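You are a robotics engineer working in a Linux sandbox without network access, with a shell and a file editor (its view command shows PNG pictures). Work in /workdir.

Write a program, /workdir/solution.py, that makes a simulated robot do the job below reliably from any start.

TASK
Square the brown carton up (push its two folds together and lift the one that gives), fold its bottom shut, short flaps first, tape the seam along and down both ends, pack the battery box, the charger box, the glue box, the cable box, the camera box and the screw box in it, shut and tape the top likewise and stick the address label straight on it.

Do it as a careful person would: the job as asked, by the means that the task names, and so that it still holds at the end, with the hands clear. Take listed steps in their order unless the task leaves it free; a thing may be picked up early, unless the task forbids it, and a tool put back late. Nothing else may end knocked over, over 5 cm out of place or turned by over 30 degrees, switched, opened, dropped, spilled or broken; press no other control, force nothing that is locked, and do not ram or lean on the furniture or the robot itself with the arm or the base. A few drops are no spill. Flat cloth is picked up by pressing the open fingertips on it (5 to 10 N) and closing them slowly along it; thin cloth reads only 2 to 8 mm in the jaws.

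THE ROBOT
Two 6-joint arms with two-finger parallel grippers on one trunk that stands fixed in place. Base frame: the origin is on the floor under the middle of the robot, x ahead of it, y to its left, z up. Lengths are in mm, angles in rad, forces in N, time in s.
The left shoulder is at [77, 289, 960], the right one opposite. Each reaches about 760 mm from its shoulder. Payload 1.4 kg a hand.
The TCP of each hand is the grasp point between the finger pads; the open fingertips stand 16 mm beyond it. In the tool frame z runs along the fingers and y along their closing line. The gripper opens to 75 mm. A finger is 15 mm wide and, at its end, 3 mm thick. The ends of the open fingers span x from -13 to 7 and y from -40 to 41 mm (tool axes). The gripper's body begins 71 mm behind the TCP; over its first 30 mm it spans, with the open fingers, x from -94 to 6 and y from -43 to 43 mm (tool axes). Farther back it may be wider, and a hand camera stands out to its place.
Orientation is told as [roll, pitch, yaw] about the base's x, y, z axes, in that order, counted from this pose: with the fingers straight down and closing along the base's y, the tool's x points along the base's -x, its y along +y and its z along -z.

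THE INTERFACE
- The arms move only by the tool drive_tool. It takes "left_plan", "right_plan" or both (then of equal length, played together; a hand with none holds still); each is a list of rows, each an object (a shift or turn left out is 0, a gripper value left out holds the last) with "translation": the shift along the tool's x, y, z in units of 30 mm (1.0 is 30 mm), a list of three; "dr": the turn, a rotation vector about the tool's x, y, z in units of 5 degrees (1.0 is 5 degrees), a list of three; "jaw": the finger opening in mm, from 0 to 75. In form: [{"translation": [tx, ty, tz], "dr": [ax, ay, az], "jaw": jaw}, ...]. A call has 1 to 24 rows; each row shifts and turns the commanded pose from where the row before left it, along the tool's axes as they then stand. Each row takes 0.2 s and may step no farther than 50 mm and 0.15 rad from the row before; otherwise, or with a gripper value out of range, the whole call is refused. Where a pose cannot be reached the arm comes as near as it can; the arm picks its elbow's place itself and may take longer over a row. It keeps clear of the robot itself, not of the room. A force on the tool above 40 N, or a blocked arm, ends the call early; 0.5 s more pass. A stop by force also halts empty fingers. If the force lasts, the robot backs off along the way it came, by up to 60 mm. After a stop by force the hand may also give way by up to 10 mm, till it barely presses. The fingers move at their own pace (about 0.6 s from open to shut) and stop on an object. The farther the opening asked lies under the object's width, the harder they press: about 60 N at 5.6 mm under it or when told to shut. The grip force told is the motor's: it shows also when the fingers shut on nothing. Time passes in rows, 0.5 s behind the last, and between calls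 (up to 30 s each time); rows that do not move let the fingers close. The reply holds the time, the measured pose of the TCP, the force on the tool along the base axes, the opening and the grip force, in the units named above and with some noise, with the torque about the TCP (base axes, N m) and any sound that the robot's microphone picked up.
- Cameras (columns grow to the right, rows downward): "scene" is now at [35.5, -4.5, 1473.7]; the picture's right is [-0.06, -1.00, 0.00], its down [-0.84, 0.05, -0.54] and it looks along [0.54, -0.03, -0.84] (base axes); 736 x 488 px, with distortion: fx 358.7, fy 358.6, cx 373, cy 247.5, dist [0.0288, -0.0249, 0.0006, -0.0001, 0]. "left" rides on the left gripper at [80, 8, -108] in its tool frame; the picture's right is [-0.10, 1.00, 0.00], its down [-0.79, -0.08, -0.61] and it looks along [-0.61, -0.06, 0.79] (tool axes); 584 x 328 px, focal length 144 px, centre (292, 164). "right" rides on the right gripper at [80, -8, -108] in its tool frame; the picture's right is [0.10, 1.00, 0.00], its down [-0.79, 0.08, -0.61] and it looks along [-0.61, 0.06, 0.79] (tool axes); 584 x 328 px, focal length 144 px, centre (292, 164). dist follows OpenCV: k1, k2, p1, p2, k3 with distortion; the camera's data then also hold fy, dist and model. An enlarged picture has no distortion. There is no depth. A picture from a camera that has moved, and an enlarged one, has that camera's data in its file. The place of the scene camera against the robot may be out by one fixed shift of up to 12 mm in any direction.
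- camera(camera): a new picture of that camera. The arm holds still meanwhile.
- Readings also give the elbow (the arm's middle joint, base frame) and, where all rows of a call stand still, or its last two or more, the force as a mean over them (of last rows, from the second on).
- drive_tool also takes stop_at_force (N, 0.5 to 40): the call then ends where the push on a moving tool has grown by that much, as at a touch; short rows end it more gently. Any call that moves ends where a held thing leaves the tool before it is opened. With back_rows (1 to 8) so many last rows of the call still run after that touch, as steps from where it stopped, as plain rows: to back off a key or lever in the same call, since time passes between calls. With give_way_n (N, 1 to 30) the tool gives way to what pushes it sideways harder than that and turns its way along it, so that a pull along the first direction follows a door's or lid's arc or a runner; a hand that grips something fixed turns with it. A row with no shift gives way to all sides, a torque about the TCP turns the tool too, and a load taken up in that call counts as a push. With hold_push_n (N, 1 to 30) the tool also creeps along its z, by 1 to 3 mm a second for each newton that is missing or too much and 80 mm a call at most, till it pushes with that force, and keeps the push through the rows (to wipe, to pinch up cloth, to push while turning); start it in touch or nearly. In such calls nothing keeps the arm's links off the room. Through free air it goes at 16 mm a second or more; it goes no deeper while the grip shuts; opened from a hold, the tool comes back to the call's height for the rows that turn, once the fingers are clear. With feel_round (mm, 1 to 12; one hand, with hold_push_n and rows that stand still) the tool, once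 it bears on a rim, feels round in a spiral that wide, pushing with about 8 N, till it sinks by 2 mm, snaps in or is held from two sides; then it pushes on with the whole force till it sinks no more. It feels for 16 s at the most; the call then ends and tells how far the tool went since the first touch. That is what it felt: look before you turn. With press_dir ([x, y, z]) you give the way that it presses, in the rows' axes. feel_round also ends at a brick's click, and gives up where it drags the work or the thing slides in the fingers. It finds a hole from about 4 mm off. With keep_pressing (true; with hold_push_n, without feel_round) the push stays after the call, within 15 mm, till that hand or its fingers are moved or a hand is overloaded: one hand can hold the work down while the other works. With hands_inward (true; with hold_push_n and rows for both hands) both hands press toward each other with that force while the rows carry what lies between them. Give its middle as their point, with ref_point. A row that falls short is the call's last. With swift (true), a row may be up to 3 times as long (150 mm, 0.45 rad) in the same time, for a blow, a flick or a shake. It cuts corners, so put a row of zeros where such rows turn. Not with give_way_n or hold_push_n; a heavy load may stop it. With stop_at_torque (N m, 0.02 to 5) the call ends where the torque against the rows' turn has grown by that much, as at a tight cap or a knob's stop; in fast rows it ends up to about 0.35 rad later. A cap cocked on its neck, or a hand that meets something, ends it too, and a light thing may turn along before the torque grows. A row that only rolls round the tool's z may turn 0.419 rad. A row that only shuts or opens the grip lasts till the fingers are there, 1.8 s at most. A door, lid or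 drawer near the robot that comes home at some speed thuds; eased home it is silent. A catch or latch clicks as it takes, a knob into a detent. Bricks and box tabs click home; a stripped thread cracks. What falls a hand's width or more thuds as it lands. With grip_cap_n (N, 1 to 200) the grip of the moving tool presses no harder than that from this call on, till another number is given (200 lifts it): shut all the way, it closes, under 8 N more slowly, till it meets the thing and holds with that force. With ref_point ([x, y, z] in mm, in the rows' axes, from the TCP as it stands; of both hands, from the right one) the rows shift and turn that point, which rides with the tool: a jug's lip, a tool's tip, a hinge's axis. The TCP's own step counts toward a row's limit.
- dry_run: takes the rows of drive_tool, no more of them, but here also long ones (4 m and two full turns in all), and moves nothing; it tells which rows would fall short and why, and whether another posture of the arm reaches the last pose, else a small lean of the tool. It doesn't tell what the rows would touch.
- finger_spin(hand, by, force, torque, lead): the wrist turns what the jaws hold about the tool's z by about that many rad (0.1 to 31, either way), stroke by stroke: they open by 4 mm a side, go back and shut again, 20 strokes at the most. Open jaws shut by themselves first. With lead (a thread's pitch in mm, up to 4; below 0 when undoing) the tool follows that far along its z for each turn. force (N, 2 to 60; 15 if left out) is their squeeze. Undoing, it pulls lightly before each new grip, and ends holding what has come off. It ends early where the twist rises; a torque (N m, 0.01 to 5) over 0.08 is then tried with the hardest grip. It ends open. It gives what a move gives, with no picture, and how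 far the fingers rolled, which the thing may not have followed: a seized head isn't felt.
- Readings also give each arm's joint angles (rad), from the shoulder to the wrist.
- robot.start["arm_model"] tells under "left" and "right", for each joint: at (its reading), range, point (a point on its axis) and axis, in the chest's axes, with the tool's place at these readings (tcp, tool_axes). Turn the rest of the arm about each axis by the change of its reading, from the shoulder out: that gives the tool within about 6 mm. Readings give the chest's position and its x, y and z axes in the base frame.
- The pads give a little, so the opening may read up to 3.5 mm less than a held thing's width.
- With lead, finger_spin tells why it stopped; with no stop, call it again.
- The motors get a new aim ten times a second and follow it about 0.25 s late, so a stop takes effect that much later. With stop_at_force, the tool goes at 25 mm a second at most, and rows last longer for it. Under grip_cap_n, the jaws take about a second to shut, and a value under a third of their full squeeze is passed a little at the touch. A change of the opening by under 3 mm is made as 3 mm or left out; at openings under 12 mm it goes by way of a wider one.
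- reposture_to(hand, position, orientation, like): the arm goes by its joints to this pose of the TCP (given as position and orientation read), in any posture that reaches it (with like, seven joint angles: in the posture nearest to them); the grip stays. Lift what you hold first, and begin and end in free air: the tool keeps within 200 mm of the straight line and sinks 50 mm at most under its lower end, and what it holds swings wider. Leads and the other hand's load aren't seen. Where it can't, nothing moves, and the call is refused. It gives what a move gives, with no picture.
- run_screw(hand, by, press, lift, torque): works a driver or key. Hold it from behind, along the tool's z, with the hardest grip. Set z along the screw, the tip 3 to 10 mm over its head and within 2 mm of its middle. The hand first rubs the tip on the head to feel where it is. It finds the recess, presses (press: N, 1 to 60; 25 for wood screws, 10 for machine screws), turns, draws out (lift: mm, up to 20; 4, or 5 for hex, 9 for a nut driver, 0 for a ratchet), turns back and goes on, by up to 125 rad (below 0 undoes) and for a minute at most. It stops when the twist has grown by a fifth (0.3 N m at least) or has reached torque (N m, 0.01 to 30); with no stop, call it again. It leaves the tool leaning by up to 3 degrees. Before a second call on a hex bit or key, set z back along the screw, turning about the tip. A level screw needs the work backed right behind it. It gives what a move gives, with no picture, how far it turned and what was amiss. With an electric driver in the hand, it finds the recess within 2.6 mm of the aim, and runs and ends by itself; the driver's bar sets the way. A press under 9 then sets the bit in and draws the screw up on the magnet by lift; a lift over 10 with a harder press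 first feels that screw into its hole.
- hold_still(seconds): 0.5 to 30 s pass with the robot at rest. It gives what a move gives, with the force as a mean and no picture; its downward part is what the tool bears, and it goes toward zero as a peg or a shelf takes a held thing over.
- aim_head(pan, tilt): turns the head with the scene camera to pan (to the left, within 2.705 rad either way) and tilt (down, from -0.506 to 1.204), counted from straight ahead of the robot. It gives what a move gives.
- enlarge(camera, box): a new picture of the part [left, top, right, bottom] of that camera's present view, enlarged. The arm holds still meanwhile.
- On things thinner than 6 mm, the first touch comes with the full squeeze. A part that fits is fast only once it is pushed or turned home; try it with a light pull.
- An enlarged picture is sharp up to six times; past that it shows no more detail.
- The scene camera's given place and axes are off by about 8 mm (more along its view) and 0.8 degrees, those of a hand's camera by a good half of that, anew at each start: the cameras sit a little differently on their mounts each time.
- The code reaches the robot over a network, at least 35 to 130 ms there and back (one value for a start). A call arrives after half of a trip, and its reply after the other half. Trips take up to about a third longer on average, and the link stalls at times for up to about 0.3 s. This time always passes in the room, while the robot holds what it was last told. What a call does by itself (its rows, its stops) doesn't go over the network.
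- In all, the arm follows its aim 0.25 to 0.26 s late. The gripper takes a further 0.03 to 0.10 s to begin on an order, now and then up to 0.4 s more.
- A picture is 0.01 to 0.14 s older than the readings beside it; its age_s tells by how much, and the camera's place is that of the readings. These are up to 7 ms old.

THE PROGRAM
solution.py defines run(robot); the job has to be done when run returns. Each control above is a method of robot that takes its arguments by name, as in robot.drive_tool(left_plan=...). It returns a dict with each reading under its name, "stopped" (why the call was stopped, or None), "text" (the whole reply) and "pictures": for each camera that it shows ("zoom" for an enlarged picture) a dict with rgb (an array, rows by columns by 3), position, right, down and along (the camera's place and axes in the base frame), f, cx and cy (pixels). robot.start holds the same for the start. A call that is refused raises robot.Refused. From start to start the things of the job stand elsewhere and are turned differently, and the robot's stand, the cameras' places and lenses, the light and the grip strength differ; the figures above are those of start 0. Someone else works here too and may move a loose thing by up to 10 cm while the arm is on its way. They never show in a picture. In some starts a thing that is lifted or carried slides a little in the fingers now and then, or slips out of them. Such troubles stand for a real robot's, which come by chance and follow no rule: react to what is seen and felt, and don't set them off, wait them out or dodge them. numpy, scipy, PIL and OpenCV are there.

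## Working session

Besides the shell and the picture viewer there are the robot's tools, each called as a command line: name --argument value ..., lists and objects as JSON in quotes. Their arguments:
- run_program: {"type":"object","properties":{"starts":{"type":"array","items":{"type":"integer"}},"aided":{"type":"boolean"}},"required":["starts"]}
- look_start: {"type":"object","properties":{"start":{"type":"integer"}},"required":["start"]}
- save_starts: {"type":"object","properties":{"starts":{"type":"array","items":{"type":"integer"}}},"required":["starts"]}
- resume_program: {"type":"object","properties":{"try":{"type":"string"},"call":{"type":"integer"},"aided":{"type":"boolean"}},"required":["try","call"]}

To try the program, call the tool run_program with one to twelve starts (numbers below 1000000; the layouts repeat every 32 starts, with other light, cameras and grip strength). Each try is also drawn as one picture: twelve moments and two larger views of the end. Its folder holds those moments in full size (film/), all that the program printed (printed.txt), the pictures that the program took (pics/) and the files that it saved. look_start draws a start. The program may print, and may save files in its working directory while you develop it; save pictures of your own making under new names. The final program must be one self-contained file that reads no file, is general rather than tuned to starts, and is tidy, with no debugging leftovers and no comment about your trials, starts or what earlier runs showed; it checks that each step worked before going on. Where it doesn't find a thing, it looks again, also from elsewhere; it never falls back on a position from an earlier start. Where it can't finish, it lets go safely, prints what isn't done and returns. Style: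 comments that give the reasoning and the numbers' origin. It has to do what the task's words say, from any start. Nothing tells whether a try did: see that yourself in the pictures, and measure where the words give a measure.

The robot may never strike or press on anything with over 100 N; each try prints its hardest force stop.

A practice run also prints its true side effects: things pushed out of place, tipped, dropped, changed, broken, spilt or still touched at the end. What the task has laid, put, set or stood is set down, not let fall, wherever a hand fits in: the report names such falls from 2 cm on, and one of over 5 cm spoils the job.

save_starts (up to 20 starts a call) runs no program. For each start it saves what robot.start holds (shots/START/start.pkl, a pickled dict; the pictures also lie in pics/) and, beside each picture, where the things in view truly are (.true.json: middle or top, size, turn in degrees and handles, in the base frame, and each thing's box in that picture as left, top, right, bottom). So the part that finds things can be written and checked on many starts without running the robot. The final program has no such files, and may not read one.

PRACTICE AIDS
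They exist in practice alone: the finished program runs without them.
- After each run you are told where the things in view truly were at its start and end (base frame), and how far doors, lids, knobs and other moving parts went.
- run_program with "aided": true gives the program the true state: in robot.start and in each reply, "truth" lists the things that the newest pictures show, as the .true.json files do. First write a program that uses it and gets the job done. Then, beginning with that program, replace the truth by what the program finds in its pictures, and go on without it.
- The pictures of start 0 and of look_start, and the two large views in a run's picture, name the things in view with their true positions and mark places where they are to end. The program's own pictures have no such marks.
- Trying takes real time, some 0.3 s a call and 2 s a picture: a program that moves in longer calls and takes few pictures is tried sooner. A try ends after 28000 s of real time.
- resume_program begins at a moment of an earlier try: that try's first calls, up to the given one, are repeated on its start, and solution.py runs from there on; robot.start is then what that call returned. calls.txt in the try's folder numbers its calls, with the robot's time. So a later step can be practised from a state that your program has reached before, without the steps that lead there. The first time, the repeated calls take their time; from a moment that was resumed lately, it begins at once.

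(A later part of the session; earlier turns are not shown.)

```bash
cd /workdir && cat src/plan.py
```

```text
# ---------------------------------------------------------------- where to work

# The carton slides at about a third of the force that holds it down, and the tape needs 5 N on its walls.
LEDGE_PUSH, HOLD_PUSH = vec(2, 0, -10), vec(0, 0, -18)


class Plan:
    """The work places. Each is the one nearest to a handy spot at which all the poses of its step are in reach and
    clear of the fixtures. keep_out is the space that the steps need, as balls; loose things must leave it."""

    def __init__(self, scene):
        self.scene, self.near = scene, scene.world["table"][0][0]
        self.fixtures, self.keep_out, self.missed = scene.fixtures(), np.zeros((0, 4)), []
        flat, handy = scene.world["carton"][:3], vec(np.clip(self.near + 110, 400, 430), -50, 0)
        xs, ys = range(340, 461, 15), range(-5, -171, -15)
        self.tipping = self.choose(places_near(handy, xs, ys, [0]), self.tipping_needs)
        # Both arms reach a seam only when it runs slantwise, from far right to near left.
        self.taping = self.choose(places_near(vec(430, -105, 44), range(400, 451, 10), range(-75, -136, -10), (41, 44, 47)), self.taping_needs)
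        self.packing = self.choose([self.tipping] + places_near(self.tipping, xs, ys, [0]), self.packing_needs)
        self.keep_out_when_square = self.keep_out
        options = places_near(flat, range(425, 561, 15), range(-60, -281, -20), (-16, -8, 0, 8, 16))
        self.squaring = self.choose([flat] + options if abs(flat[2]) < 20 else options, self.squaring_needs)
        self.drag_route(flat)

    def choose(self, places, needs):
        """needs gives what the carton covers, a first rating and the poses, each with its push and its load."""
        best = -math.inf

        def rating(place):
            nonlocal best
            covered, mark, poses = needs(place)
            mark = min(mark, gap(covered, self.fixtures) / 12)
            for hand, pose, push, carried in poses if mark > best else ():
                mark = min(mark, self.scene.room(hand, pose, self.fixtures, push, carried=carried))
                if mark <= best:
                    break
            best = max(best, mark)
            return mark

        place, _ = best_of(places, rating)
        covered, _, poses = needs(place)
        self.keep_out = np.vstack([self.keep_out, covered, *(arm_balls(hand, pose, 0, carried) for hand, pose, _, carried in poses)])
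        self.keep_out = self.keep_out[self.keep_out[:, 2] - self.keep_out[:, 3] < TABLE + 75]
        return place

    def support(self, place, least):
        """The rating of a place that must be at least so far from the table's near edge."""
        return (place[0] - self.near - least) / 15

    def pokes(self, way, blocks):
        """For each hand the lean with which it can follow these stops, and the worse of the two ratings."""
        tips = way[-1][2] > 0
        leans = [(forward, inward) for inward in (42, 36, 50, 58) + (() if tips else (30, 26))
                 for forward in ((70, 64, 76, 58) if tips else (40, 55, 65, 75, 25, 10))]

        def rating(hand, lean):
            mark = math.inf
            for stop, off in ((way[0], 40), (way[-1], 40), (way[0], 0), (way[len(way) // 2], 0), (way[-1], 0)):
                push = turn(Z, stop[1]) @ Y * -SIDE[hand] * (0 if off else squeeze_for(way))
                mark = min(mark, self.scene.room(hand, poke_pose(hand, stop, lean, off), blocks, push))
                if mark < -1:
                    break
            return mark

        found = both(lambda hand: best_of(leans, functools.partial(rating, hand)))
        return both(lambda hand: found[hand][0]), min(mark for _, mark in found.values())

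    def poking(self, way):
        leans, _ = self.pokes(way, self.fixtures)
        for hand, stop, off in itertools.product(HANDS, (way[0], way[-1]), (0, 40)):
            yield hand, poke_pose(hand, stop, leans[hand], off), turn(Z, stop[1]) @ Y * -SIDE[hand] * (0 if off else squeeze_for(way)), EMPTY

    @staticmethod
    def folding(place, top):
        for hand in HANDS:
            for angle, off in ((0, 18), (90, 3)):
                for pose_of in (short_flap_pose, long_flap_pose):
                    yield hand, shifted(pose_of(hand, place, top, angle, off), (0 if angle else 35) * Z), (0, 0, 0), EMPTY

    def squaring_needs(self, place):
        def poses():
            yield "left", ledge_pose(place, -150, TABLE), (0, 0, -3), EMPTY
            yield "left", ledge_pose(place, -125, TABLE + CARD), LEDGE_PUSH, EMPTY
            for angle in (0, 30, 148):
                yield "right", lifting_pose(place, angle), (0, 0, 0), EMPTY
            yield "right", shifted(lifting_pose(place, 0), -20 * Y), (0, 0, 0), EMPTY
            yield from self.poking(way)

        way = tipping_way(place, self.tipping, 0)
        borne = min(self.support(place, 150), self.support(local(place, -35, -305, 0), 20))
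        return np.vstack([flat_footprint(place, HALF_LONG + 70), swept_by(way)]), borne, poses()

    def tipping_needs(self, place):
        def poses():
            yield from self.folding(place, TOP[1])
            for tipped in (1, 2):
                yield from self.poking(tipping_way(place, place, tipped))
        return footprint(place, (-148, 148), (-126, 126)), self.support(place, 50), poses()

    def taping_needs(self, place):
        """The roller pushes the carton along and turns it a little: the poses for the last wall and for the way back allow for that."""
        held = gun_in_hand(np.zeros(6))
        leaving = ((160, 10, -55), (160, -54, -58), (205, -58, -25), (205, 55, -25))

        def poses():
            for tipped, top in TOP.items():
                for along, up, pitch in ((-165, -55, 25), (-130, 12, 25), *leaving):
                    yield "right", taping_pose(place, held, along, top + up, pitch), (0, 0, 0), balls_of("gun", held)
                for pose_of, above in ((straddle_pose, 75), (pin_pose, 30)):
                    yield "left", pose_of(place, top, 0), HOLD_PUSH, EMPTY
                    yield "left", pose_of(place, top, above), (0, 0, 0), EMPTY
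                yield from self.poking(moving_way(self.tipping, place, tipped))
            yield from self.poking(moving_way(place + (8, 10, 4), self.tipping, 1))

        # The robot keeps its arms 25 mm farther apart than their balls need; the gun may come 10 mm into them.
        pinning, between = arm_balls("left", pin_pose(place, TOP[1], 0), 0), math.inf
        for pose in (taping_pose(place, held, along, TOP[1] + up, pitch) for along, up, pitch in leaving):
            between = min(between, gap_between(pinning, arm_balls("right", pose, 22)) - 25, gap_between(pinning, balls_of("gun", compose(pose, held))) + 10)
        covered = np.vstack([footprint((*place[:2], yaw), (-92, 92), (-126, 150)) for yaw in (0, place[2] / 2, place[2])])
        return covered, min(self.support(place, 65), between / 12), poses()

    def packing_needs(self, place):
        def poses():
            yield from self.folding(place, TOP[3])
            yield "left", entry_pose(place, 24), (0, 0, 0), EMPTY
            for name in BOXES:
                yield "left", packing_pose(np.r_[place, 90], name, grasps_for(name, upright=True)[0]), (0, 0, 0), EMPTY
        return footprint(place, (-92, 92), (-126, 126)), self.support(place, 40), poses()

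    def label_grasp(self, place):
        """The roll, skew and lean with which the left hand gets at the label past the shut carton, and their rating.
        Steep fingers bend the label against its feeder, and may squeeze it out."""
        label, carton = self.scene.world["label"], (*on_table(place, MIDDLE[3]), vec(HALF_WIDE, HALF_LONG, HALF_HIGH) + CARD)
        return best_of([(roll, skew, lean) for lean in (78, 70, 60) for skew in (0, -18, -35, 18) for roll in (90, -90)], lambda grasp: min(
            0.45 if grasp[2] < 70 else 1, *(self.scene.room("left", label_pose(label, along, LABEL_HEIGHT, *grasp), [carton], jaw=26) for along in (-95, LABEL_GRIP)),
            *(self.scene.room("left", label_pose(label_spot(place), along, TOP[3] + up, *grasp[:2]), []) for along, up in ((-11, 110), (-85, 11)))))

    def labelling_needs(self, place):
        def poses():
            yield "right", dab_pose(label_spot(place), -42, 22), (0, 0, -4), EMPTY
            yield "right", dab_pose(label_spot(place), 42, 22, 40), (0, 0, 0), EMPTY
            yield from self.poking(moving_way(self.taping, place, 3))
        return footprint(place, (-92, 92), (-126, 126)), min(self.support(place, 65), self.label_grasp(place)[1]), poses()

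    def drag_route(self, start):
        """Where the flat carton is dragged to: straight to the squaring place, or by way of one other."""
        end, blocks = self.squaring, self.fixtures + STAND
        if distance(start, end) < 1:
            return []
        least = min(10, *(gap(flat_footprint(place), blocks) for place in (start, end)))

        def swept(stops):
            return [flat_between(a, b, t) for a, b in zip([start] + stops, stops) for t in np.linspace(0, 1, 2 + int(distance(a, b) / 30))]

        def rating(stops):
            return min(min(1.3 + (gap(flat_footprint(place), blocks) - least) / 10, (local(place, 0, -HALF_WIDE, 0)[0] - self.near - 80) / 15)
                       for place in swept(stops))

        halfway = flat_between(start, end, 0.5)
        detours = places_near(halfway, halfway[0] + np.arange(-90, 31, 30), halfway[1] + np.arange(-120, 61, 30), (start[2], halfway[2], end[2]))
        stops, _ = best_of([[end]] + [[via, end] for via in detours], rating)
        self.keep_out = np.vstack([self.keep_out, *map(flat_footprint, swept(stops))])
        return stops

    def grasp_room(self, name, state, grasp, blocks):
        """The rating of a grasp on a thing at this place, with the fingers open, and of the pose above it. Grasps like
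        one that has missed are rated lower."""
        hand, pose = hand_for(name), compose(frame_of(name, state), grasp)
        jaw = width_in(name, grasp) + 14
        misses = sum(np.all(np.array(apart(pose, missed)) < 15) for missed in self.missed)
        # If they can, the hand's body and camera stay 12 mm over the table: so thick is the flat carton.
        mark = min(1 - 0.5 * misses, 1 + (80 - jaw) / 3, gap(carried_along(BODY_BALLS, pose), [TABLE_TOP]) / 8 - 0.5,
                   self.scene.room(hand, pose, blocks, jaw=min(jaw, 75), carried=EMPTY))
        return mark if mark < -1 else min(mark, self.scene.room(hand, shifted(pose, 55 * Z), blocks, jaw=min(jaw, 75), carried=EMPTY))

    def drawing(self, name):
        """The nearest place to which a fingertip can drag a box so that it is easy to take, the hand's lean, and their
        rating. On its way the box may nudge loose things by 25 mm."""
        scene, (length, width, _) = self.scene, BOXES[name]
        start, blocks, plain = scene.world[name], scene.obstacles(name), grasps_for(name)[:16]
        loose = [(middle, K, half - (25, 25, -100)) for middle, K, half in map(scene.block_of, scene.on_table - {name, "label"})]

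        def lean_for(end):
            return best_of((20, 35, 50, 60, 70), lambda lean: min(scene.room("left", drawing_pose(name, place, lean, above), blocks)
                                                                   for place in (start, end) for above in (0, 35)))

        def rating(end):
            swept = np.vstack([footprint(place, (-length / 2, length / 2), (-width / 2, width / 2)) for place in np.linspace(start, end, 7)[1:]])
            mark = min(0.3 + gap(swept, scene.fixtures()) / 10, 0.3 + gap(swept, loose) / 35, self.support(end, 50), (scene.world["table"][1][1] - 50 - end[1]) / 15)
            if mark < 0:
                return mark - 2
            return min(mark, lean_for(end)[1], best_of(plain, lambda grasp: self.grasp_room(name, end, grasp, blocks))[1])

        end, mark = best_of([start + far * vec(cos(way), sin(way), 0) for far in range(40, 241, 40) for way in range(0, 360, 10)], rating)
        return end, lean_for(end)[0], mark

    def out_of_the_way(self, name, state):
        """The rating of a place for a box or the gun: below 0 in the way of the work, 0.3 or more outside it, the
        more the better it can be taken upright when its turn comes."""
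        mark = gap(self.keep_out, [self.scene.block_of(name, state)]) / 8
        if mark < 0.3:
            return mark - 0.3
        standing = (*on_table(self.packing, TABLE + 95), vec(HALF_WIDE + 8, HALF_LONG + 8, 95))
        blocks = self.scene.blocks(name, "carton") + [standing]
        return np.clip(0.5 + best_of(grasps_for(name, upright=True), lambda grasp: self.grasp_room(name, state, grasp, blocks))[1], 0.3, mark)

    def parking(self, name, grasp):
        """The best place for a thing that will be held with this grasp, and its rating."""
        (near, right), (_, left) = self.scene.world["table"]
        state, others = self.scene.world[name], self.scene.blocks(name)
        if name == "gun":
            options = places_near(state, np.arange(near + 60, 690, 30), np.arange(max(right + 110, -820), -330, 30), range(-10, 101, 15))
        else:
            # Filling up from the near left corner leaves the most room for the rest.
            corner = vec(near, min(left, 480), 0)
            options = places_near(corner, np.arange(near + 35, 560, 15), np.arange(corner[1] - 30, 0, -15), [0])
            options = [option + (0, 0, yaw) for option in options for yaw in (0, 180, -90, 90, -45, 135)]

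        def rating(option):
            middle, K, half = self.scene.block_of(name, option)
            extent = np.abs(K) @ half
            mark = 1.0 if name == "gun" else min(option[0] - extent[0] - near, left - option[1] - extent[1]) / 8
            if mark >= 0:
                mark = min(mark, (gap(footprint(option, (-half[0], half[0]), (-half[1], half[1])), others) - 12) / 10)
            if mark >= 0:
                mark = min(mark, self.grasp_room(name, option, grasp, others))
            return mark - 100 if mark < 0 else min(mark, self.out_of_the_way(name, option))

        return best_of(options, rating)
```

```bash
cd /workdir && cat src/core.py src/room.py
```

```text
import contextlib
import functools
import itertools
import math

import cv2
import numpy as np
from scipy.linalg import block_diag
from scipy.spatial.transform import Rotation

TABLE = 740.0
X, Y, Z = np.eye(3)
DOWN = np.diag([-1.0, 1.0, -1.0])
LEVEL = np.column_stack([-Z, Y, X])
HANDS = ("left", "right")
SIDE = {"left": 1.0, "right": -1.0}


def vec(*a):
    return np.array(a, float)


def both(of_hand):
    return {hand: of_hand(hand) for hand in HANDS}


def unit(v):
    return np.asarray(v, float) / np.linalg.norm(v)


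def sin(degrees):
    return math.sin(math.radians(degrees))


def cos(degrees):
    return math.cos(math.radians(degrees))


def heading(v):
    return math.degrees(math.atan2(v[1], v[0]))


def turn(axis, degrees):
    return from_rotvec(axis * math.radians(degrees))


def rotvec(R):
    return Rotation.from_matrix(R).as_rotvec()


def from_rotvec(v):
    return cv2.Rodrigues(np.asarray(v, float))[0]


def leaning(yaw, forward, leftward, roll=0.0):
    """Fingers down, then leant forward and to the left of the heading yaw, then rolled about themselves."""
    return turn(Z, yaw) @ turn(Y, -forward) @ turn(X, leftward) @ DOWN @ turn(Z, roll)


def compose(pose, inner):
    """A pose given in the frame of another."""
    return pose[0] + pose[1] @ inner[0], pose[1] @ inner[1]


def inverse(pose):
    return -pose[1].T @ pose[0], pose[1].T


def shifted(pose, by):
    return pose[0] + by, pose[1]


def wrap(degrees, period=360.0):
    return (degrees + period / 2) % period - period / 2


# The middle of the fingertips' ends, and their corner on the camera's side, in the tool frame.
TIP, TIP_CORNER = vec(-3, 0, 16), vec(7, 0, 16)
# Link lengths and joint ranges as robot.start["arm_model"] gives them.
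SHOULDER = both(lambda hand: vec(60, 300 * SIDE[hand], 960))
UPPER, FORE, FORE_BEND = 264.0, math.hypot(245, 60), math.atan2(60, 245)
WRIST_LINK, TCP_FROM_WRIST = 74.0, vec(44.0, 0.0, 166.3)
LOW = np.array([-2.583, -1.536, 0.035, -1.536, 0.035, -2.059])
HIGH = np.array([3.019, 2.059, 3.054, 1.536, 3.107, 2.059])


def joints_for(hand, p, R):
    """The six joint angles that put the TCP at this pose, elbow up; None beyond the arm's length."""
    s = -SIDE[hand]
    w = p - R @ TCP_FROM_WRIST - SHOULDER[hand]
    yaw = math.atan2(w[1], w[0])
    M = from_rotvec(-yaw * Z) @ R
    z = M[:, 2]
    swing = math.asin(np.clip(z[1], -1, 1))
    best = None
    for flip in (0, 1):
        pitch = math.atan2(-z[2], z[0]) + flip * math.pi
        sw = swing if not flip else wrap(math.pi - swing, 2 * math.pi)
        rest = (from_rotvec(pitch * Y) @ from_rotvec(sw * Z)).T @ M
        roll = math.atan2(rest[2, 1], rest[1, 1])
        r = math.hypot(w[0], w[1]) - 20 - WRIST_LINK * math.cos(pitch)
        h = w[2] + WRIST_LINK * math.sin(pitch)
        d = math.hypot(r, h)
        c = (d * d - UPPER ** 2 - FORE ** 2) / (2 * UPPER * FORE)
        if abs(c) > 1:
            continue
        bend = math.acos(c)
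        shoulder = math.atan2(r, h) - math.atan2(FORE * math.sin(bend), UPPER + FORE * math.cos(bend))
        elbow = bend + FORE_BEND
        wrist = wrap(pitch - shoulder - elbow + math.pi / 2, 2 * math.pi)
        q = np.array([s * yaw, shoulder, elbow, wrist, math.pi / 2 - s * sw, s * roll])
        if best is None or slack(q) > slack(best):
            best = q
    return best


def slack(q):
    """Distance (rad) of the tightest joint from its end. An elbow 0.4 rad from straight counts as at its end, as
    beyond that the readings tell less well where the hand is; of the reach that it has left, 10 mm count as 0.1 rad."""
    if q is None:
        return -1.0
    stretch = (UPPER + FORE) * (math.cos(0.2) - math.cos((q[2] - FORE_BEND) / 2))
    return float(min((q - LOW).min(), (HIGH - q).min(), stretch / 100))


def pose_for(hand, q):
    s = -SIDE[hand]
    A = from_rotvec(s * q[0] * Z)
    pitch = q[1] + q[2] - math.pi / 2 + q[3]
    fore = q[1] + q[2] - FORE_BEND
    w = vec(20 + UPPER * math.sin(q[1]) + FORE * math.sin(fore) + WRIST_LINK * math.cos(pitch), 0,
            UPPER * math.cos(q[1]) + FORE * math.cos(fore) - WRIST_LINK * math.sin(pitch))
    R = A @ from_rotvec(pitch * Y) @ from_rotvec(s * (math.pi / 2 - q[4]) * Z) @ from_rotvec(s * q[5] * X) @ LEVEL
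    return SHOULDER[hand] + A @ w + R @ TCP_FROM_WRIST, R


def read_pose(reply, hand):
    return np.array(reply[hand + "_position"], float), Rotation.from_euler("xyz", reply[hand + "_orientation"]).as_matrix() @ DOWN


def read_joints(reply, hand):
    return np.delete(np.array(reply[hand + "_joint angles"], float), 2)


def jacobian(hand, q):
    """Rows: TCP shift (m) and turn (rad) per rad of each joint."""
    p, R = pose_for(hand, q)
    cols = []
    for dq in np.eye(6) * 1e-5:
        p1, R1 = pose_for(hand, q + dq)
        cols.append(np.r_[(p1 - p) / 1000, rotvec(R1 @ R.T)] / 1e-5)
    return np.array(cols).T


# ---------------------------------------------------------------- keeping clear

# A finger as balls (x, y from its pad, z, radius), then the gripper's body and the camera on its stalk.
FINGER_BALLS = np.array([(-8, 1, 12, 4), (2, 1, 12, 4), (-20, 3, -15, 6), (0, 3, -15, 6), (-55, 8, -55, 8), (-3, 8, -55, 8), (-35, 25, -55, 8)])
BODY_BALLS = np.array([(-44 + r * cos(a), 0.85 * r * sin(a), z, 12) for z, r in ((-81, 38), (-100, 38), (-135, 28), (-166, 25)) for a in range(0, 360, 45)]
                      + [(30, 0, -112, 10), (55, 0, -112, 10), (83, 0, -112, 22)])
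# The robot keeps its arms off its own stand and the post of its head, by an outline of the hand that is somewhat
# wider than the hand itself. Both were measured with dry_run.
STAND = [(vec(0, 0, 427), np.eye(3), vec(167, 430, 428)), (vec(-60, 0, 1100), np.eye(3), vec(40, 40, 400))]
OUTLINE = np.array([(0, 0, 10, 5), (84, 0, -118, 21), *((x, y, -62, r) for x, r in ((0, 8), (-87, 6)) for y in (-54, 54))])
TABLE_TOP = vec(600, 0, TABLE - 50), np.eye(3), vec(420, 1100, 50)


def tip_at(point, R, tip=TIP):
    return point - R @ tip, R


def local(place, *point):
    """A point given ahead of and left of a place (x, y, yaw), and by its height over the floor."""
    return vec(place[0], place[1], 0) + turn(Z, place[2]) @ vec(*point)


def cuboid(shape, K):
    """Middle, axes and half sizes of the block with these axes that holds the shape."""
    corners = np.vstack([points for _, points in shape]) @ K
    return K @ (corners.max(0) + corners.min(0)) / 2, K, np.ptp(corners, axis=0) / 2


def carried_along(balls, pose):
    return np.column_stack([balls[:, :3] @ pose[1].T + pose[0], balls[:, 3]])


def link_balls(hand, pose):
    """Balls (x, y, z, radius) that cover the arm up to its wrist."""
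    q = joints_for(hand, *pose)
    if q is None:
        return EMPTY
    swung, fore = from_rotvec(-SIDE[hand] * q[0] * Z), q[1] + q[2] - FORE_BEND
    upper, forearm = (length * swung @ vec(math.sin(angle), 0, math.cos(angle)) for length, angle in ((UPPER, q[1]), (FORE, fore)))
    elbow, wrist = SHOULDER[hand] + 20 * swung @ X + upper, pose[0] - pose[1] @ TCP_FROM_WRIST
    links = [(*(elbow - upper * t), 50) for t in (0.25, 0.5, 0.75, 1)] + [(*(elbow + forearm * t), 50 - 10 * t) for t in (0, 0.25, 0.5, 0.75, 1)]
    # The wrist's motor juts out square to the last link.
    motor = np.cross(wrist - elbow - forearm, swung @ Y) / WRIST_LINK
    return np.vstack([links, (*wrist, 40), (*(wrist + 36 * motor), 30), (*(wrist + 66 * motor), 32)])


def arm_balls(hand, pose, width, carried=EMPTY):
    """The same for the hand, what it carries, and the arm."""
    finger = FINGER_BALLS + (0, width / 2, 0, 0)
    return np.vstack([carried_along(np.vstack([finger, finger * (1, -1, 1, 1), BODY_BALLS, carried]), pose), link_balls(hand, pose)])


def gap(balls, blocks):
    """The least distance between any ball and any block; negative where they overlap."""
    least = 1000.0
    for middle, K, half in blocks:
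        beyond = np.abs((balls[:, :3] - middle) @ K) - half
        least = min(least, (np.linalg.norm(np.maximum(beyond, 0), axis=1) + np.minimum(beyond.max(1), 0) - balls[:, 3]).min())
    return least


def gap_to_stand(hand, pose):
    return gap(np.vstack([carried_along(OUTLINE, pose), link_balls(hand, pose) + (0, 0, 0, 3)]), STAND)


def gap_between(balls, others):
    return (np.linalg.norm(balls[:, None, :3] - others[:, :3], axis=2) - balls[:, 3:] - others[:, 3]).min()


def footprint(place, ahead, left):
    """Balls just over the table that fill these two ranges, ahead of and left of a place."""
    spans = [np.linspace(low + 10, high - 10, int((high - low) / 22) + 1) for low, high in (ahead, left)]
    points = np.array([(a, b, TABLE + 12) for a in spans[0] for b in spans[1]])
    return np.column_stack([points @ turn(Z, place[2]).T + vec(*place[:2], 0), np.full(len(points), 10.0)])


def best_of(options, rating):
    """The first option that is rated 1 or more, else the best one; and its rating."""
    best = (None, -math.inf)
    for option in options:
        mark = rating(option)
        if mark > best[1]:
            best = option, mark
        if mark >= 1:
            break
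    return best


def places_near(place, xs, ys, yaws):
    """A grid of places, those nearest to the given one first; a degree counts like 3 mm."""
    return sorted((vec(*option) for option in itertools.product(xs, ys, yaws)), key=lambda option: distance(option, place))


def distance(a, b):
    return math.hypot(a[0] - b[0], a[1] - b[1], 3 * wrap(a[2] - b[2]))
```

```bash
cd /workdir && sed -n 850,882p runs/121_start1039/log.txt | cut -c1-330; ls runs/121_start1039 runs/121_start1039/film
```

```text
[682 1336]   m4 r:[ 631 -290 1042] lag[2 0 1] P[0 0 0] w22 
[682 1336]   > see_gun_in_hand
[684 1336]    FIT slip 0.82 [683, 684] [  2.9  -0.6 -13.   -0.1  -0.8   0.3] | true None
[685 1337]   m2 r:[ 528 -212  876] lag[ 6 -1 -1] P[0 0 0] w22 
[686 1338]   m1 r:[ 533 -212  875] lag[ 1 -1  0] P[0 0 0] w22 
[687 1339]   m5 r:[ 522 -199  875] lag[6 0 0] P[-4  4  0] w22  rip
[688 1341]   m5 r:[ 526 -194  904] lag[2 1 5] P[-4  4  0] w22  rip
[689 1342]   m2 r:[ 529 -195  916] lag[-1  3  4] P[-1  2  0] w22 
[690 1343]   m1 r:[ 528 -194  921] lag[0 1 4] P[-1  2  0] w22 
[691 1343]   m1 r:[ 528 -194  924] lag[0 1 6] P[-1  2  0] w22 
[692 1344]   m1 r:[ 522 -191  933] lag[ 5 -2  2] P[-1  2  0] w22 
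[693 1345]   m1 r:[ 517 -184  941] lag[11 -8 -1] P[-1  2  0] w22 
[694 1346]   m3 r:[ 518 -183  938] lag[-2  4  2] P[ 0  1 -6] w22  rip
[695 1348]   m9 r:[ 487 -148  938] lag[2 0 0] P[-1  1 -6] w22  rip
[696 1350]   m7 r:[ 458 -115  938] lag[1 1 0] P[-1  1 -6] w22  rip
[697 1352]   m4 l:[409 -62 961] lag[1 0 5] P[0 0 0] w42 
[698 1355]   m13 l:[474 -28 961] lag[-4 -2 -1] P[0 0 0] w0 
[699 1357]   m6 l:[472 -22 928] lag[-2 -8 -2] P[  0   0 -18] w0 
[700 1358]   m2 l:[472 -23 928] lag[-2 -7  0] P[  0   0 -18] w0 
[701 1359]   m2 l:[471 -22 928] lag[-1 -7  0] P[  0   0 -18] w0 
[702 1361]   m10 r:[433 -87 938] lag[ 2 -1  0] P[-1  1 -6] w22  rip, rip
[703 1364]   m10 r:[407 -60 936] lag[ 5 -2  1] P[-1  1 -6] w22  rip, rip
[704 1368]   m17 r:[384 -37 937] lag[ 9 -2 -1] P[-1  1 -6] w22  rip, rip
[705 1372]   m17 r:[367 -15 937] lag[7 0 0] P[-1  1 -6] w22  rip
[708 1375]   m4 r:[365 -14 937] lag[0 0 0] P[0 0 0] w22 
[708 1375]   EXC lay_tape Failed('a move was cut short (row 3 (row 3: the arm would meet the other arm; short by 6.0 mm and 0.017 rad))')
[708 1375]  EXC tape Failed('a move was cut short (row 3 (row 3: the arm would meet the other arm; short by 6.0 mm and 0.017 rad))')
[708 1375] > back_off
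[709 1376]  m3 l:[472 -24 936] lag[-2  0 -4] P[0 0 0] w0 r:[366 -13 938] lag[ 0 -1 -2] P[0 0 0] w22 
[710 1376]  m1 l:[472 -24 936] lag[-2  0 -4] P[0 0 0] w0 
[713 1379]  m7 r:[361 -15 937] lag[0 0 0] P[0 0 0] w22 
[713 1379]  EXC back_off Failed('a move was cut short (row 1 (row 1: the arm would meet the other arm; short by 7.0 mm and 0.0 rad))')
[713 1379] > tape
runs/121_start1039:
calls.txt
film
film.png
log.txt
pics
printed.txt
rec.pkl
solution.py

runs/121_start1039/film:
00_0s.png
01_52s.png
02_120s.png
03_190s.png
04_388s.png
05_597s.png
06_824s.png
07_1014s.png
08_1277s.png
09_1465s.png
10_1708s.png
11_1842s.png
```

```bash
cd /workdir && grep -n 'def ' src/job.py | cut -c1-120 | tr '\n' ';' | cut -c1-4000; echo; sed -n '/def tape(/,/def put_gun_back/p' src/job.py | head -170
```

```text
6:    def __init__(self, robot):;13:    def carton(self):;17:    def tipped(self):;20:    def supposing(self, entries, values):;26:    def expect(self, entries, values):;30:    def flaps(self, short):;34:    def shut(self, short):;38:    def long_flaps(self):;43:    def check_carton(self, *others):;50:    def confirm_carton(self):;59:    def holds(self, hand):;66:    def forget(self, hand):;71:    def note_grip(self, hand, name, grasp):;79:    def best_grasp(self, name, grasps):;83:    def still_there(self, hand, name):;91:    def take(self, name, grasp):;119:    def let_go(self, hand, opening):;125:    def put(self, hand, place):;148:    def refind(self, name):;154:    def draw_near(self, name, end, lean):;169:    def park(self, name, may_wait=False):;192:    def fetch(self, name):;207:    def look_round(self):;212:    def make_room(self):;222:    def keep_room(self):;230:    def see_lying(self):;239:    def slide_flat(self, end):;244:        def poses(hand, option):;250:        def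 rating(hand, option):;253:        def above(hand, angle, height):;274:    def lay_ready(self):;288:    def hold_ledge(self):;311:    def raise_wall(self, place, angles, table, force=1.5):;315:    def square_once(self):;354:    def square_up(self):;370:    def carry(self, way_from):;378:        def go(stop, off=0.0, squeeze=0.0, effort=lambda hand: 0, lead=both(lambda hand: 0), **options):;382:        def share(last, stop, hand):;419:    def move_to(self, place):;428:    def tip_till(self, tipped):;447:    def fold(self, pose_of, normal_of, stages, force, most):;472:    def fold_short_flaps(self):;479:        def pose_of(hand, angle, off=3.0):;482:        def normal_of(hand, angle):;496:    def long_flap_normal(self, hand, angle):;499:    def break_crease(self, stiff):;502:        def pose_of(hand, angle, off=3.0):;510:    def crease_long_flaps(self):;515:        def pose_of(hand, angle, off=3.0):;531:    def fold_flaps(self):;544:    def see_gun_in_hand(self):;555:    def shut_long_flaps(self, place, top):;571:    def lay_tape(self):;578:        def roll(along, height, pitch, push=(0, 0), step=7):;633:    def lay_gun_down(self):;641:    def tape(self):;667:    def over_carton(self):;672:    def in_carton(self, pose):;683:    def pack(self, name):;713:    def centre_in_carton(self, name, grasp):;736:    def take_label(self):;747:        def pose(along, up):;750:        def on_feeder():;772:    def stick_label(self):;784:        def dab(along, across, then=lambda: None):;790:        def slip_off():;807:    def return_gun(self):;827:    def free_hands(self):;833:    def steps(self):;834:        def closing(end):;842:    def back_off(self):;862:    def attempt(self, name, step):;877:def run(robot):;

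    def tape(self):
        self.check_carton()
        if not self.tape_laid:
            if distance(self.carton, self.plan.taping) > 14:
                self.lay_gun_down()
                self.move_to(self.plan.taping)
            if self.long_flaps().min() < 35:
                self.lay_gun_down()
                self.fold_flaps()
                self.move_to(self.plan.taping)
            if not self.holds("right"):
                self.world["slip"] = np.zeros(6)
                self.fetch("gun")
                self.check_carton()
            self.lay_tape()
            self.tape_laid = True
        self.scene.rest("left")
        self.lay_gun_down()
        self.check_carton()
        taped, self.tape_laid = self.scene.sees_tape(TOP[self.tipped]), False
        if not taped:
            raise Failed("the tape does not run along the seam and down both ends")
        self.expect(self.flaps(short=False), 90)

    # ---- packing

    def over_carton(self):
        """The left hand's pose above the open top."""
        return best_of((entry_pose(self.carton, lean) for lean in (12, 18, 24, 30)), lambda pose: self.scene.room("left", pose, []))[0]

    @contextlib.contextmanager
    def in_carton(self, pose):
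        """The left hand goes from over the carton to 10 mm above this pose, and afterwards out again."""
        arms, entry = self.arms, self.arms.goal("left")
        self.confirm_carton()
        arms.settle("left", within=3, tries=2)
        arms.line("left", blend(entry, pose, 0.8), step=15)
        arms.line("left", shifted(pose, 10 * Z), step=10)
        yield
        arms.line("left", blend(pose, entry, 0.2), step=8)
        arms.line("left", entry, step=20)

    def pack(self, name):
        arms, scene = self.arms, self.scene
        if name in self.packed:
            return
        self.check_carton()
        if name not in scene.on_table and not self.holds("left"):
            # It has slipped out of the fingers, maybe over the carton.
            scene.go("left", self.over_carton())
            if scene.sees_inside(name):
                return self.packed.add(name)
        if self.holds("left") and distance(self.carton, self.plan.packing) > 14:
            self.park(name)
        self.move_to(self.plan.packing)
        self.fetch(name)
        grasp = self.held["left"][1]
        scene.go("left", self.over_carton())
        if not self.holds("left"):
            raise Failed("the load was lost on the way")
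        with self.in_carton(packing_pose(self.carton, name, grasp)):
            arms.shift("left", -12 * Z, step=4)
            self.let_go("left", 13)
            self.packed.add(name)
        if not scene.sees_inside(name):
            scene.rest()
            if scene.seek(name):
                self.packed.remove(name)
                raise Failed("the box lies on the table")
        elif LANES[name][1]:
            self.centre_in_carton(name, grasp)

    def centre_in_carton(self, name, grasp):
        """A box that lies on others must keep clear of the short flaps; else it is taken again and slid to the middle."""
        arms, scene = self.arms, self.scene
        for _ in range(2):
            self.check_carton()
            place = self.world[name] = berth(self.carton, name)
            # The near flap hides about half of it.
            scene.locate(name, [scene.look_closer("carton")], (6, 15, 3), play=15, least=0.3)
            off = turn(Z, self.carton[2]) @ Y
            off *= off[:2] @ (self.world[name] - place)[:2]
            if np.linalg.norm(off) < leeway(name, place[3]):
                return
            scene.go("left", self.over_carton(), jaw=BOXES[name][1] + 14)
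            with self.in_carton(shifted(packing_pose(self.carton, name, grasp), off)):
                arms.settle("left", within=2, tries=2)
                arms.shift("left", -10 * Z, step=4)
                arms.grip("left", 0, grip_cap_n=40)
                arms.line("left", shifted(arms.pose("left"), 2 * Z - off), step=3)
                arms.settle("left", tries=3)
                arms.grip("left", BOXES[name][1] + 13, grip_cap_n=200)

    # ---- label

    def take_label(self):
        arms, scene, plan = self.arms, self.scene, self.plan
        self.check_carton()
        self.world["label"] = np.r_[scene.feeder, LABEL_HEIGHT]
        if not scene.locate("label", [scene.look_closer("label")], (8, 8, 3)):
            scene.find("label")
        scene.feeder = self.world["label"][:3]
        if plan.labelling_needs(self.carton[:3])[1] < 0.5:
            self.move_to(plan.choose(places_near(self.carton, range(325, 461, 15), range(-20, -261, -20), range(0, 61, 15)), plan.labelling_needs))
        grasp = plan.label_grasp(self.carton)[0]

        def pose(along, up):
            return label_pose(self.world["label"], along, self.world["label"][3] + up, *grasp)

        def on_feeder():
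            return scene.locate("label", [scene.look("left")], (5, 5, 2, 5), play=12)

        scene.go("left", pose(-95, 30), jaw=24)
        if not on_feeder():
            raise Failed("the label is not where it was")
        arms.line("left", pose(-75, 0), step=12)
        arms.settle("left")
        arms.line("left", pose(LABEL_GRIP, 0), step=6)
        arms.settle("left", tries=2)
        # The label will slant as the fingers do: they rise first, so that they do not dig it into the feeder.
        rise = LABEL_STIFF * cos(grasp[2])
        arms.line("left", pose(LABEL_GRIP, rise), step=3)
        arms.grip("left", 0)
        arms.follow({"left": [pose(LABEL_GRIP - back, rise + up) for back, up in ((10, 8), (30, 25), (60, 60), (100, 140))]}, step=7)
        if on_feeder():
            raise Failed("the label has stayed on its feeder")
        self.held["left"] = "label", grasp[:2]
        # It hangs down at about 47 degrees.
        hanging = np.array([(21, 0, -22, 38), (50, 0, -51, 38)])
        arms.arm["left"].carried = carried_along(hanging, inverse(label_pose(np.zeros(3), 0, 0, *grasp[:2])))

    def stick_label(self):
        arms, scene = self.arms, self.scene
        if not self.holds("left"):
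            self.take_label()
        top, spot, grasp = TOP[3], label_spot(self.carton), self.held["left"][1]
        scene.go("left", label_pose(spot, -11, top + 110, *grasp))
        arms.line("left", label_pose(spot, -11, top + 88, *grasp))
        arms.settle("left")
        # Its far end touches first, and the hand swings down about that.
        arms.follow({"left": [label_pose(spot, along, top + up, *grasp) for along, up in ((-11, 70), (-21, 55), (-31, 35), (-39, 18), (-42, 10))]}, step=6)
        arms.arm["left"].carried = EMPTY

        def dab(along, across, then=lambda: None):
            arms.line("right", dab_pose(spot, along, across, 12), step=15)
            arms.line("right", dab_pose(spot, along, across), push=-4 * Z, step=4)
            then()
            arms.line("right", dab_pose(spot, along, across, 12), push=0 * Z, step=6)

        def slip_off():
            arms.grip("left", 14)
            arms.line("left", label_pose(spot, -85, top + 11, *grasp), step=5)
            self.forget("left")

        scene.go("right", dab_pose(spot, 42, 0, 40), jaw=0)
        dab(42, 0, slip_off)
        arms.line("left", label_pose(spot, -130, top + 50, *grasp))
        scene.rest("left")
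        for along, across in ((0, 0), (-42, 22), (-42, -22), (42, -22), (42, 22)):
            dab(along, across)
        arms.shift("right", 40 * Z)
        self.check_carton()
        self.world["label"] = np.r_[spot, top]
        if not scene.locate("label", [scene.look_closer("carton")]):
            raise Failed("the label is not on the carton")

    def return_gun(self):
        for _ in range(4):
            self.refind("gun")
            if self.holds("right") and self.plan.grasp_room("gun", self.gun_home, self.held["right"][1], self.scene.blocks("gun")) > -0.8:
```

```bash
cd /workdir && sed -n '/^def gun_in_hand/,/^def entry_pose/p' src/poses.py | head -90; sed -n 777,850p runs/121_start1039/log.txt | grep -n 'FIT\|>' | cut -c1-220
```

```text
2:[638 1264] > tape
3:[639 1264]  FIT carton 0.91 [639] [412.3 -29.5  -7.7  92.   90.   54.3  90.   53.    0.    0.    0.    0.    1. ] | true 
4:[639 1264]  FIT carton 0.91 [639] [412.3 -29.5  -7.7  92.   90.   54.3  90.   53.    0.    0.    0.    0.    1. ] | true 
5:[639 1264]  FIT carton 0.83 [639] [412.5 -29.1  -7.7  91.8  90.   54.1  90.   40.3   0.    0.    0.    0.    1. ] | true 
6:[639 1264]  FIT carton 0.74 [639] [412.4 -29.2  -7.7  91.8  90.   54.2  90.    4.8   0.    0.    0.    0.    1. ] | true 
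7:[639 1264]  FIT carton 0.69 [639] [412.8 -29.3  -7.6  91.8  90.   25.   90.   53.7   0.    0.    0.    0.    1. ] | true 
8:[639 1264]  FIT carton 0.61 [639] [412.9 -29.1  -7.6  91.7  90.   25.   90.   38.7   0.    0.    0.    0.    1. ] | true 
9:[639 1264]  FIT carton 0.51 [639] [412.8 -29.1  -7.6  91.7  90.   25.   90.    3.5   0.    0.    0.    0.    1. ] | true 
10:[639 1264]  FIT carton 0.73 [639] [412.8 -29.3  -7.6  91.8  90.    0.   90.   53.7   0.    0.    0.    0.    1. ] | true 
11:[639 1264]  FIT carton 0.64 [639] [412.9 -29.1  -7.6  91.7  90.    0.   90.   38.7   0.    0.    0.    0.    1. ] | true 
12:[639 1264]  FIT carton 0.54 [639] [412.8 -29.1  -7.6  91.7  90.    0.   90.    3.5   0.    0.    0.    0.    1. ] | true 
13:[639 1264]  > carry
14:[639 1264]   > keep_room
15:[640 1264]    FIT battery 0.91 [640] [408.7 246.1   0.1] | true None
16:[640 1264]    FIT charger 1.00 [640] [377.1 431.7 -89.6] | true None
17:[640 1264]    FIT glue 1.00 [640] [492.1 360.2  36.8] | true None
18:[640 1264]    FIT cable 0.90 [640] [391.3 170.  180.6] | true None
19:[640 1264]    FIT camera 1.00 [640] [378.4 337.7 -90. ] | true None
20:[640 1264]    FIT screw 1.00 [640] [451.9 426.9  83.7] | true None
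23:[644 1274]   FIT carton 0.79 [643, 644] [413.  -27.4  -7.   91.8  90.   54.3  90.   53.    0.    0.    0.    0.    1. ] | true 
33:[654 1294]  FIT carton 1.00 [654] [440.3 -95.7  41.4  91.8  90.   52.2  90.   51.8   0.    0.    0.    0.    1. ] | true 
34:[654 1294]  > take gun
36:[656 1298]   FIT gun 0.55 [656] [ 397.4 -719.8    5.7] | true None
37:[656 1298]   FIT gun 0.31 [656] [ 400.5 -725.6   16.1] | true None
38:[656 1298]   FIT gun 0.52 [656] [ 400.7 -721.7    4.4] | true None
39:[656 1298]   FIT gun 0.35 [656] [ 405.8 -732.4   29. ] | true None
40:[656 1298]   FIT gun 0.35 [656] [ 395.6 -705.9  -11.5] | true None
41:[656 1298]   FIT gun 0.40 [656] [ 410.1 -731.1   34.5] | true None
42:[656 1298]   FIT gun 0.30 [656] [ 395.6 -698.9  -26.1] | true None
43:[656 1298]   FIT gun 0.31 [656] [ 414.3 -738.9   45.4] | true None
44:[656 1298]   FIT gun 0.33 [656] [ 398.1 -689.7  -36.9] | true None
45:[656 1298]  > take gun
47:[658 1299]   FIT gun 0.55 [658] [ 395.4 -721.3    6. ] | true None
48:[658 1299]   FIT gun 0.61 [658] [ 397.1 -718.9    7.3] | true None
58:[668 1309]  FIT carton 0.99 [668] [440.3 -95.7  41.4  91.7  90.   52.2  90.   51.8   0.    0.    0.    0.    1. ] | true 
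59:[668 1309]  > lay_tape
62:[670 1319]   > shut_long_flaps [440.3 -95.7  41.4]
65:[673 1326]    FIT carton 0.86 [673] [439.5 -95.8  41.6  91.7  90.   52.2  90.   51.8   0.    0.    0.    0.    1. ] | true 
```

```bash
cd /workdir && sed -n 544,640p src/job.py; sed -n 842,884p src/job.py; grep -n -A12 '^def pin_pose\|^def straddle_pose\|^def taping_pose\|^def gun_in_hand' src/poses.py
```

```text
    def see_gun_in_hand(self):
        if not self.holds("right"):
            raise Failed("the tape gun was lost")
        views = [self.scene.look("right"), self.scene.look_closer("slip")]
        if not self.scene.locate("slip", views, (3, 1, 3, 2, 6, 3), play=15, least=GLIMPSED):
            raise Failed("the tape gun does not sit in the hand as it should")
        held = gun_in_hand(self.world["slip"])
        self.note_grip("right", "gun", inverse(held))
        self.arms.arm["right"].point = held[0] + held[1] @ ROLLER
        return held

    def shut_long_flaps(self, place, top):
        """The open left fingers come down astride the seam and close in as the flaps go down."""
        arms = self.arms
        arms.arm["left"].point = TIP_CORNER
        self.scene.go("left", straddle_pose(place, top, 75), jaw=75)
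        self.confirm_carton()
        arms.settle("left", within=2, tries=2)
        arms.line("left", straddle_pose(place, top, 44), step=10, jaw=68)
        if self.carton[self.flaps(short=False)].min() < 80:
            for above, jaw, force in ((32, 58, 5), (18, 48, 9)):
                arms.line("left", straddle_pose(place, top, above), push=-force * Z, step=6, jaw=jaw, rows=2)
        arms.bear("left", straddle_pose(place, top, 0), HOLD_PUSH, step=6, jaw=42)
        if arms.spot("left")[2] > top + 13:
            raise Failed("the long flaps do not go down")
        self.expect(self.flaps(short=False), 89)

    def lay_tape(self):
        """Up the far right end wall, along the seam and down the other end, never leaving the card: tape holds only
        where the roller has pressed it, and is cut some 80 mm beyond the last such place. The soft hold lets the
        carton slide a little, so both edges are found by feel."""
        arms, scene, place, top = self.arms, self.scene, self.carton[:3], TOP[self.tipped]
        K, held, aside = turn(Z, place[2]), inverse(self.held["right"][1]), 0.0

        def roll(along, height, pitch, push=(0, 0), step=7):
            nonlocal aside
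            arms.line("right", taping_pose(place, held, along, height, pitch, aside), push=K @ vec(0, *push), step=step, swing=4)
            if not self.holds("right"):
                raise Failed("the tape gun was lost")
            off, along, height = K.T @ (arms.spot("right") - vec(*place[:2], 0))
            aside = np.clip(aside - 0.5 * off, -14, 14)
            # Going on from here would shove the carton across the table.
            if abs(along) < HALF_LONG - 20 and height < top - 8:
                raise Failed("the roller has left the top of the carton")
            return along, height

        scene.go("right", taping_pose(place, held, -190, top - 20, 25))
        self.shut_long_flaps(place, top)
        roll(-160, top - 55, 25, step=15)
        held = self.see_gun_in_hand()
        roll(-150, top - 55, 25)
        arms.settle("right", within=3)
        wall, _ = roll(-135, top - 55, 25, (5.5, 0), step=4)
        wall, _ = roll(min(wall, -130), top - 21, 25, (5.5, 0))
        for ahead in (18, 24, 30):
            # The arm yields 8 mm a newton, and the roller would shoot that far past the edge: so it eases off first.
            for up in range(-10, 24, 5):
                along, _ = roll(wall, top + up, 25, (2, 0))
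                if along > wall + 10:
                    break
            _, height = roll(max(along, wall + ahead), top + 10, 25, (0.7, -6))
            if height > top:
                break
        else:
            raise Failed("the roller slips back off the carton's edge")
        for along in (60, 105):
            _, height = roll(wall + along, height, 20, (1, -6))
        # The tape now holds the flaps; the left hand makes way and holds the carton by the far flap.
        arms.shift("left", 40 * Z, push=0 * Z, step=10)
        arms.arm["left"].point = TIP
        scene.go("left", pin_pose(place, top, 30), jaw=0, but=["carton"])
        arms.bear("left", pin_pose(place, top, -4), HOLD_PUSH, step=6)
        for along, pitch in ((140, 10), (175, 0), (205, -25), (235, -50)):
            _, height = roll(wall + along, height, pitch, (1, -6))
        for beyond in range(245, 285, 4):
            along, lower = roll(wall + beyond, height, -55, (1, -4))
            if lower < height - 8:
                break
        along, _ = roll(along, lower - 5, -58, (-5.5, -1))
        along, _ = roll(along, top - 30, -58, (-5.5, -1))
        for down in (1, 3, 4):
            along, height = roll(along, top - 55, -58, (-5.5, -down))
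            if height < top - 48:
                break
        roll(along + 25, top - 55, -45)
        roll(along + 42, top - 58, -25)
        roll(along + 42, top + 55, -25, step=12)
        arms.shift("left", vec(0, 30, 40), push=0 * Z, step=12)

    def lay_gun_down(self):
        """Where it was taken, unless the hand can hardly get there any more with the hold that it now has."""
        if self.holds("right"):
            place, grasp = self.world["gun"], self.held["right"][1]
            if self.plan.grasp_room("gun", place, grasp, self.scene.blocks("gun")) < 0:
                place = self.plan.parking("gun", grasp)[0]
            self.put("right", place)

    def back_off(self):
        """Stop pushing, then draw the hands back along their fingers and up; out of the carton straight up."""
        arms = self.arms
        arms.play(both(lambda hand: [arms.pose(hand)] * 3), push=both(lambda hand: 0 * Z))
        for hand in HANDS:
            if not self.holds(hand):
                self.forget(hand)
            p, R = arms.goal(hand)
            if hand == "left" and self.tipped == 3 and p[2] < TOP[3] + 60 and gap(np.array([(*p, 0)]), [self.scene.block_of("carton")]) < -15 \
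                    and self.carton[self.flaps(short=True)].max() < 45:
                arms.line(hand, self.over_carton(), step=12)
                continue
            options = [(p - back * R[:, 2] + up * Z, R) for back, up in ((35, 35), (0, 45), (40, 0), (0, 0))]
            if self.held.get(hand, "-")[0] == "gun" and abs(R[2, 2]) < 0.5:
                # The roller comes off an end wall first.
                outward = turn(Z, self.carton[2]) @ Y
                outward *= np.sign(outward @ (arms.spot(hand) - local(self.carton, 0, 0, 0)))
                options = [(p + out * outward + up * Z, R) for out, up in ((25, 70), (0, 70), (0, 0))]
            arms.line(hand, best_of(options, lambda pose: 1 + self.scene.room(hand, pose, []))[0], step=12)

    def attempt(self, name, step):
        """Each step begins by looking, so after a mishap it can simply be begun again."""
        for _ in range(6):
            try:
                step()
                return True
            except (Failed, self.robot.Refused) as trouble:
                print(f"{name}: {trouble}")
            try:
                self.back_off()
            except (Failed, self.robot.Refused) as trouble:
                print(f"backing off: {trouble}")
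        return False


def run(robot):
    job = Job(robot)
    steps = job.steps()
    while steps and job.attempt(*steps[0]):
        del steps[0]
    tidying = [("put the tape gun back", job.return_gun)] * (job.gun_home is not None) + [("clear the hands", job.free_hands)]
    steps += [step for step in tidying if not job.attempt(*step)]
    print("Not done: " + "; ".join(name for name, _ in steps) if steps else "The parcel is packed, taped and labelled.")
44:def straddle_pose(place, top, above):
45-    """The open left fingers astride the seam, one on each long flap. They stand as upright as the arm's reach
46-    allows: so they can press hardest."""
47-    lean = max(25 + (math.hypot(place[0] - 60, place[1] - 300) - 550) / 5, 21) + above / 6
48-    return tip_at(local(place, 0, 45, top + 1 + above), leaning(place[2], 0, -lean, 90), TIP_CORNER)
49-
50-
51:def pin_pose(place, top, above):
52-    """The left fingertip on the far flap, beside the roller's track."""
53-    return tip_at(local(place, 66, 30, top + above), leaning(place[2] - 142, 52, 0, -90))
54-
55-
56-def peering_pose(place, top):
57-    """The right hand beside the far right end wall, which the scene camera cannot see."""
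58-    return tip_at(local(place, 30, -210, top), leaning(place[2], 60, 0))
59-
60-
61:def taping_pose(place, held, along, height, pitch, aside=0.0):
62-    """The right hand level, across the seam, with the gun's head down and pitched toward the way it goes. The
63-    place given is the roller's; held is the gun's pose in the tool frame."""
64-    gun = tip_at(local(place, aside, along, height), leaning(place[2], 90, 0, pitch) @ TAPE_GRIP[1].T, ROLLER)
65-    return compose(gun, inverse(held))
66-
67-
68-def balls_of(name, pose):
69-    """Balls that cover a box or the gun at this pose."""
70-    if name == "gun":
71-        balls = np.array([(*ROLL, 56), (*ROLLER, 14), (*(ROLL + ROLLER) / 2, 30), (-110, HANDLE_Y, 0, 17), (-142, HANDLE_Y, 0, 17)])
72-    else:
73-        length, width, height = BOXES[name]
```

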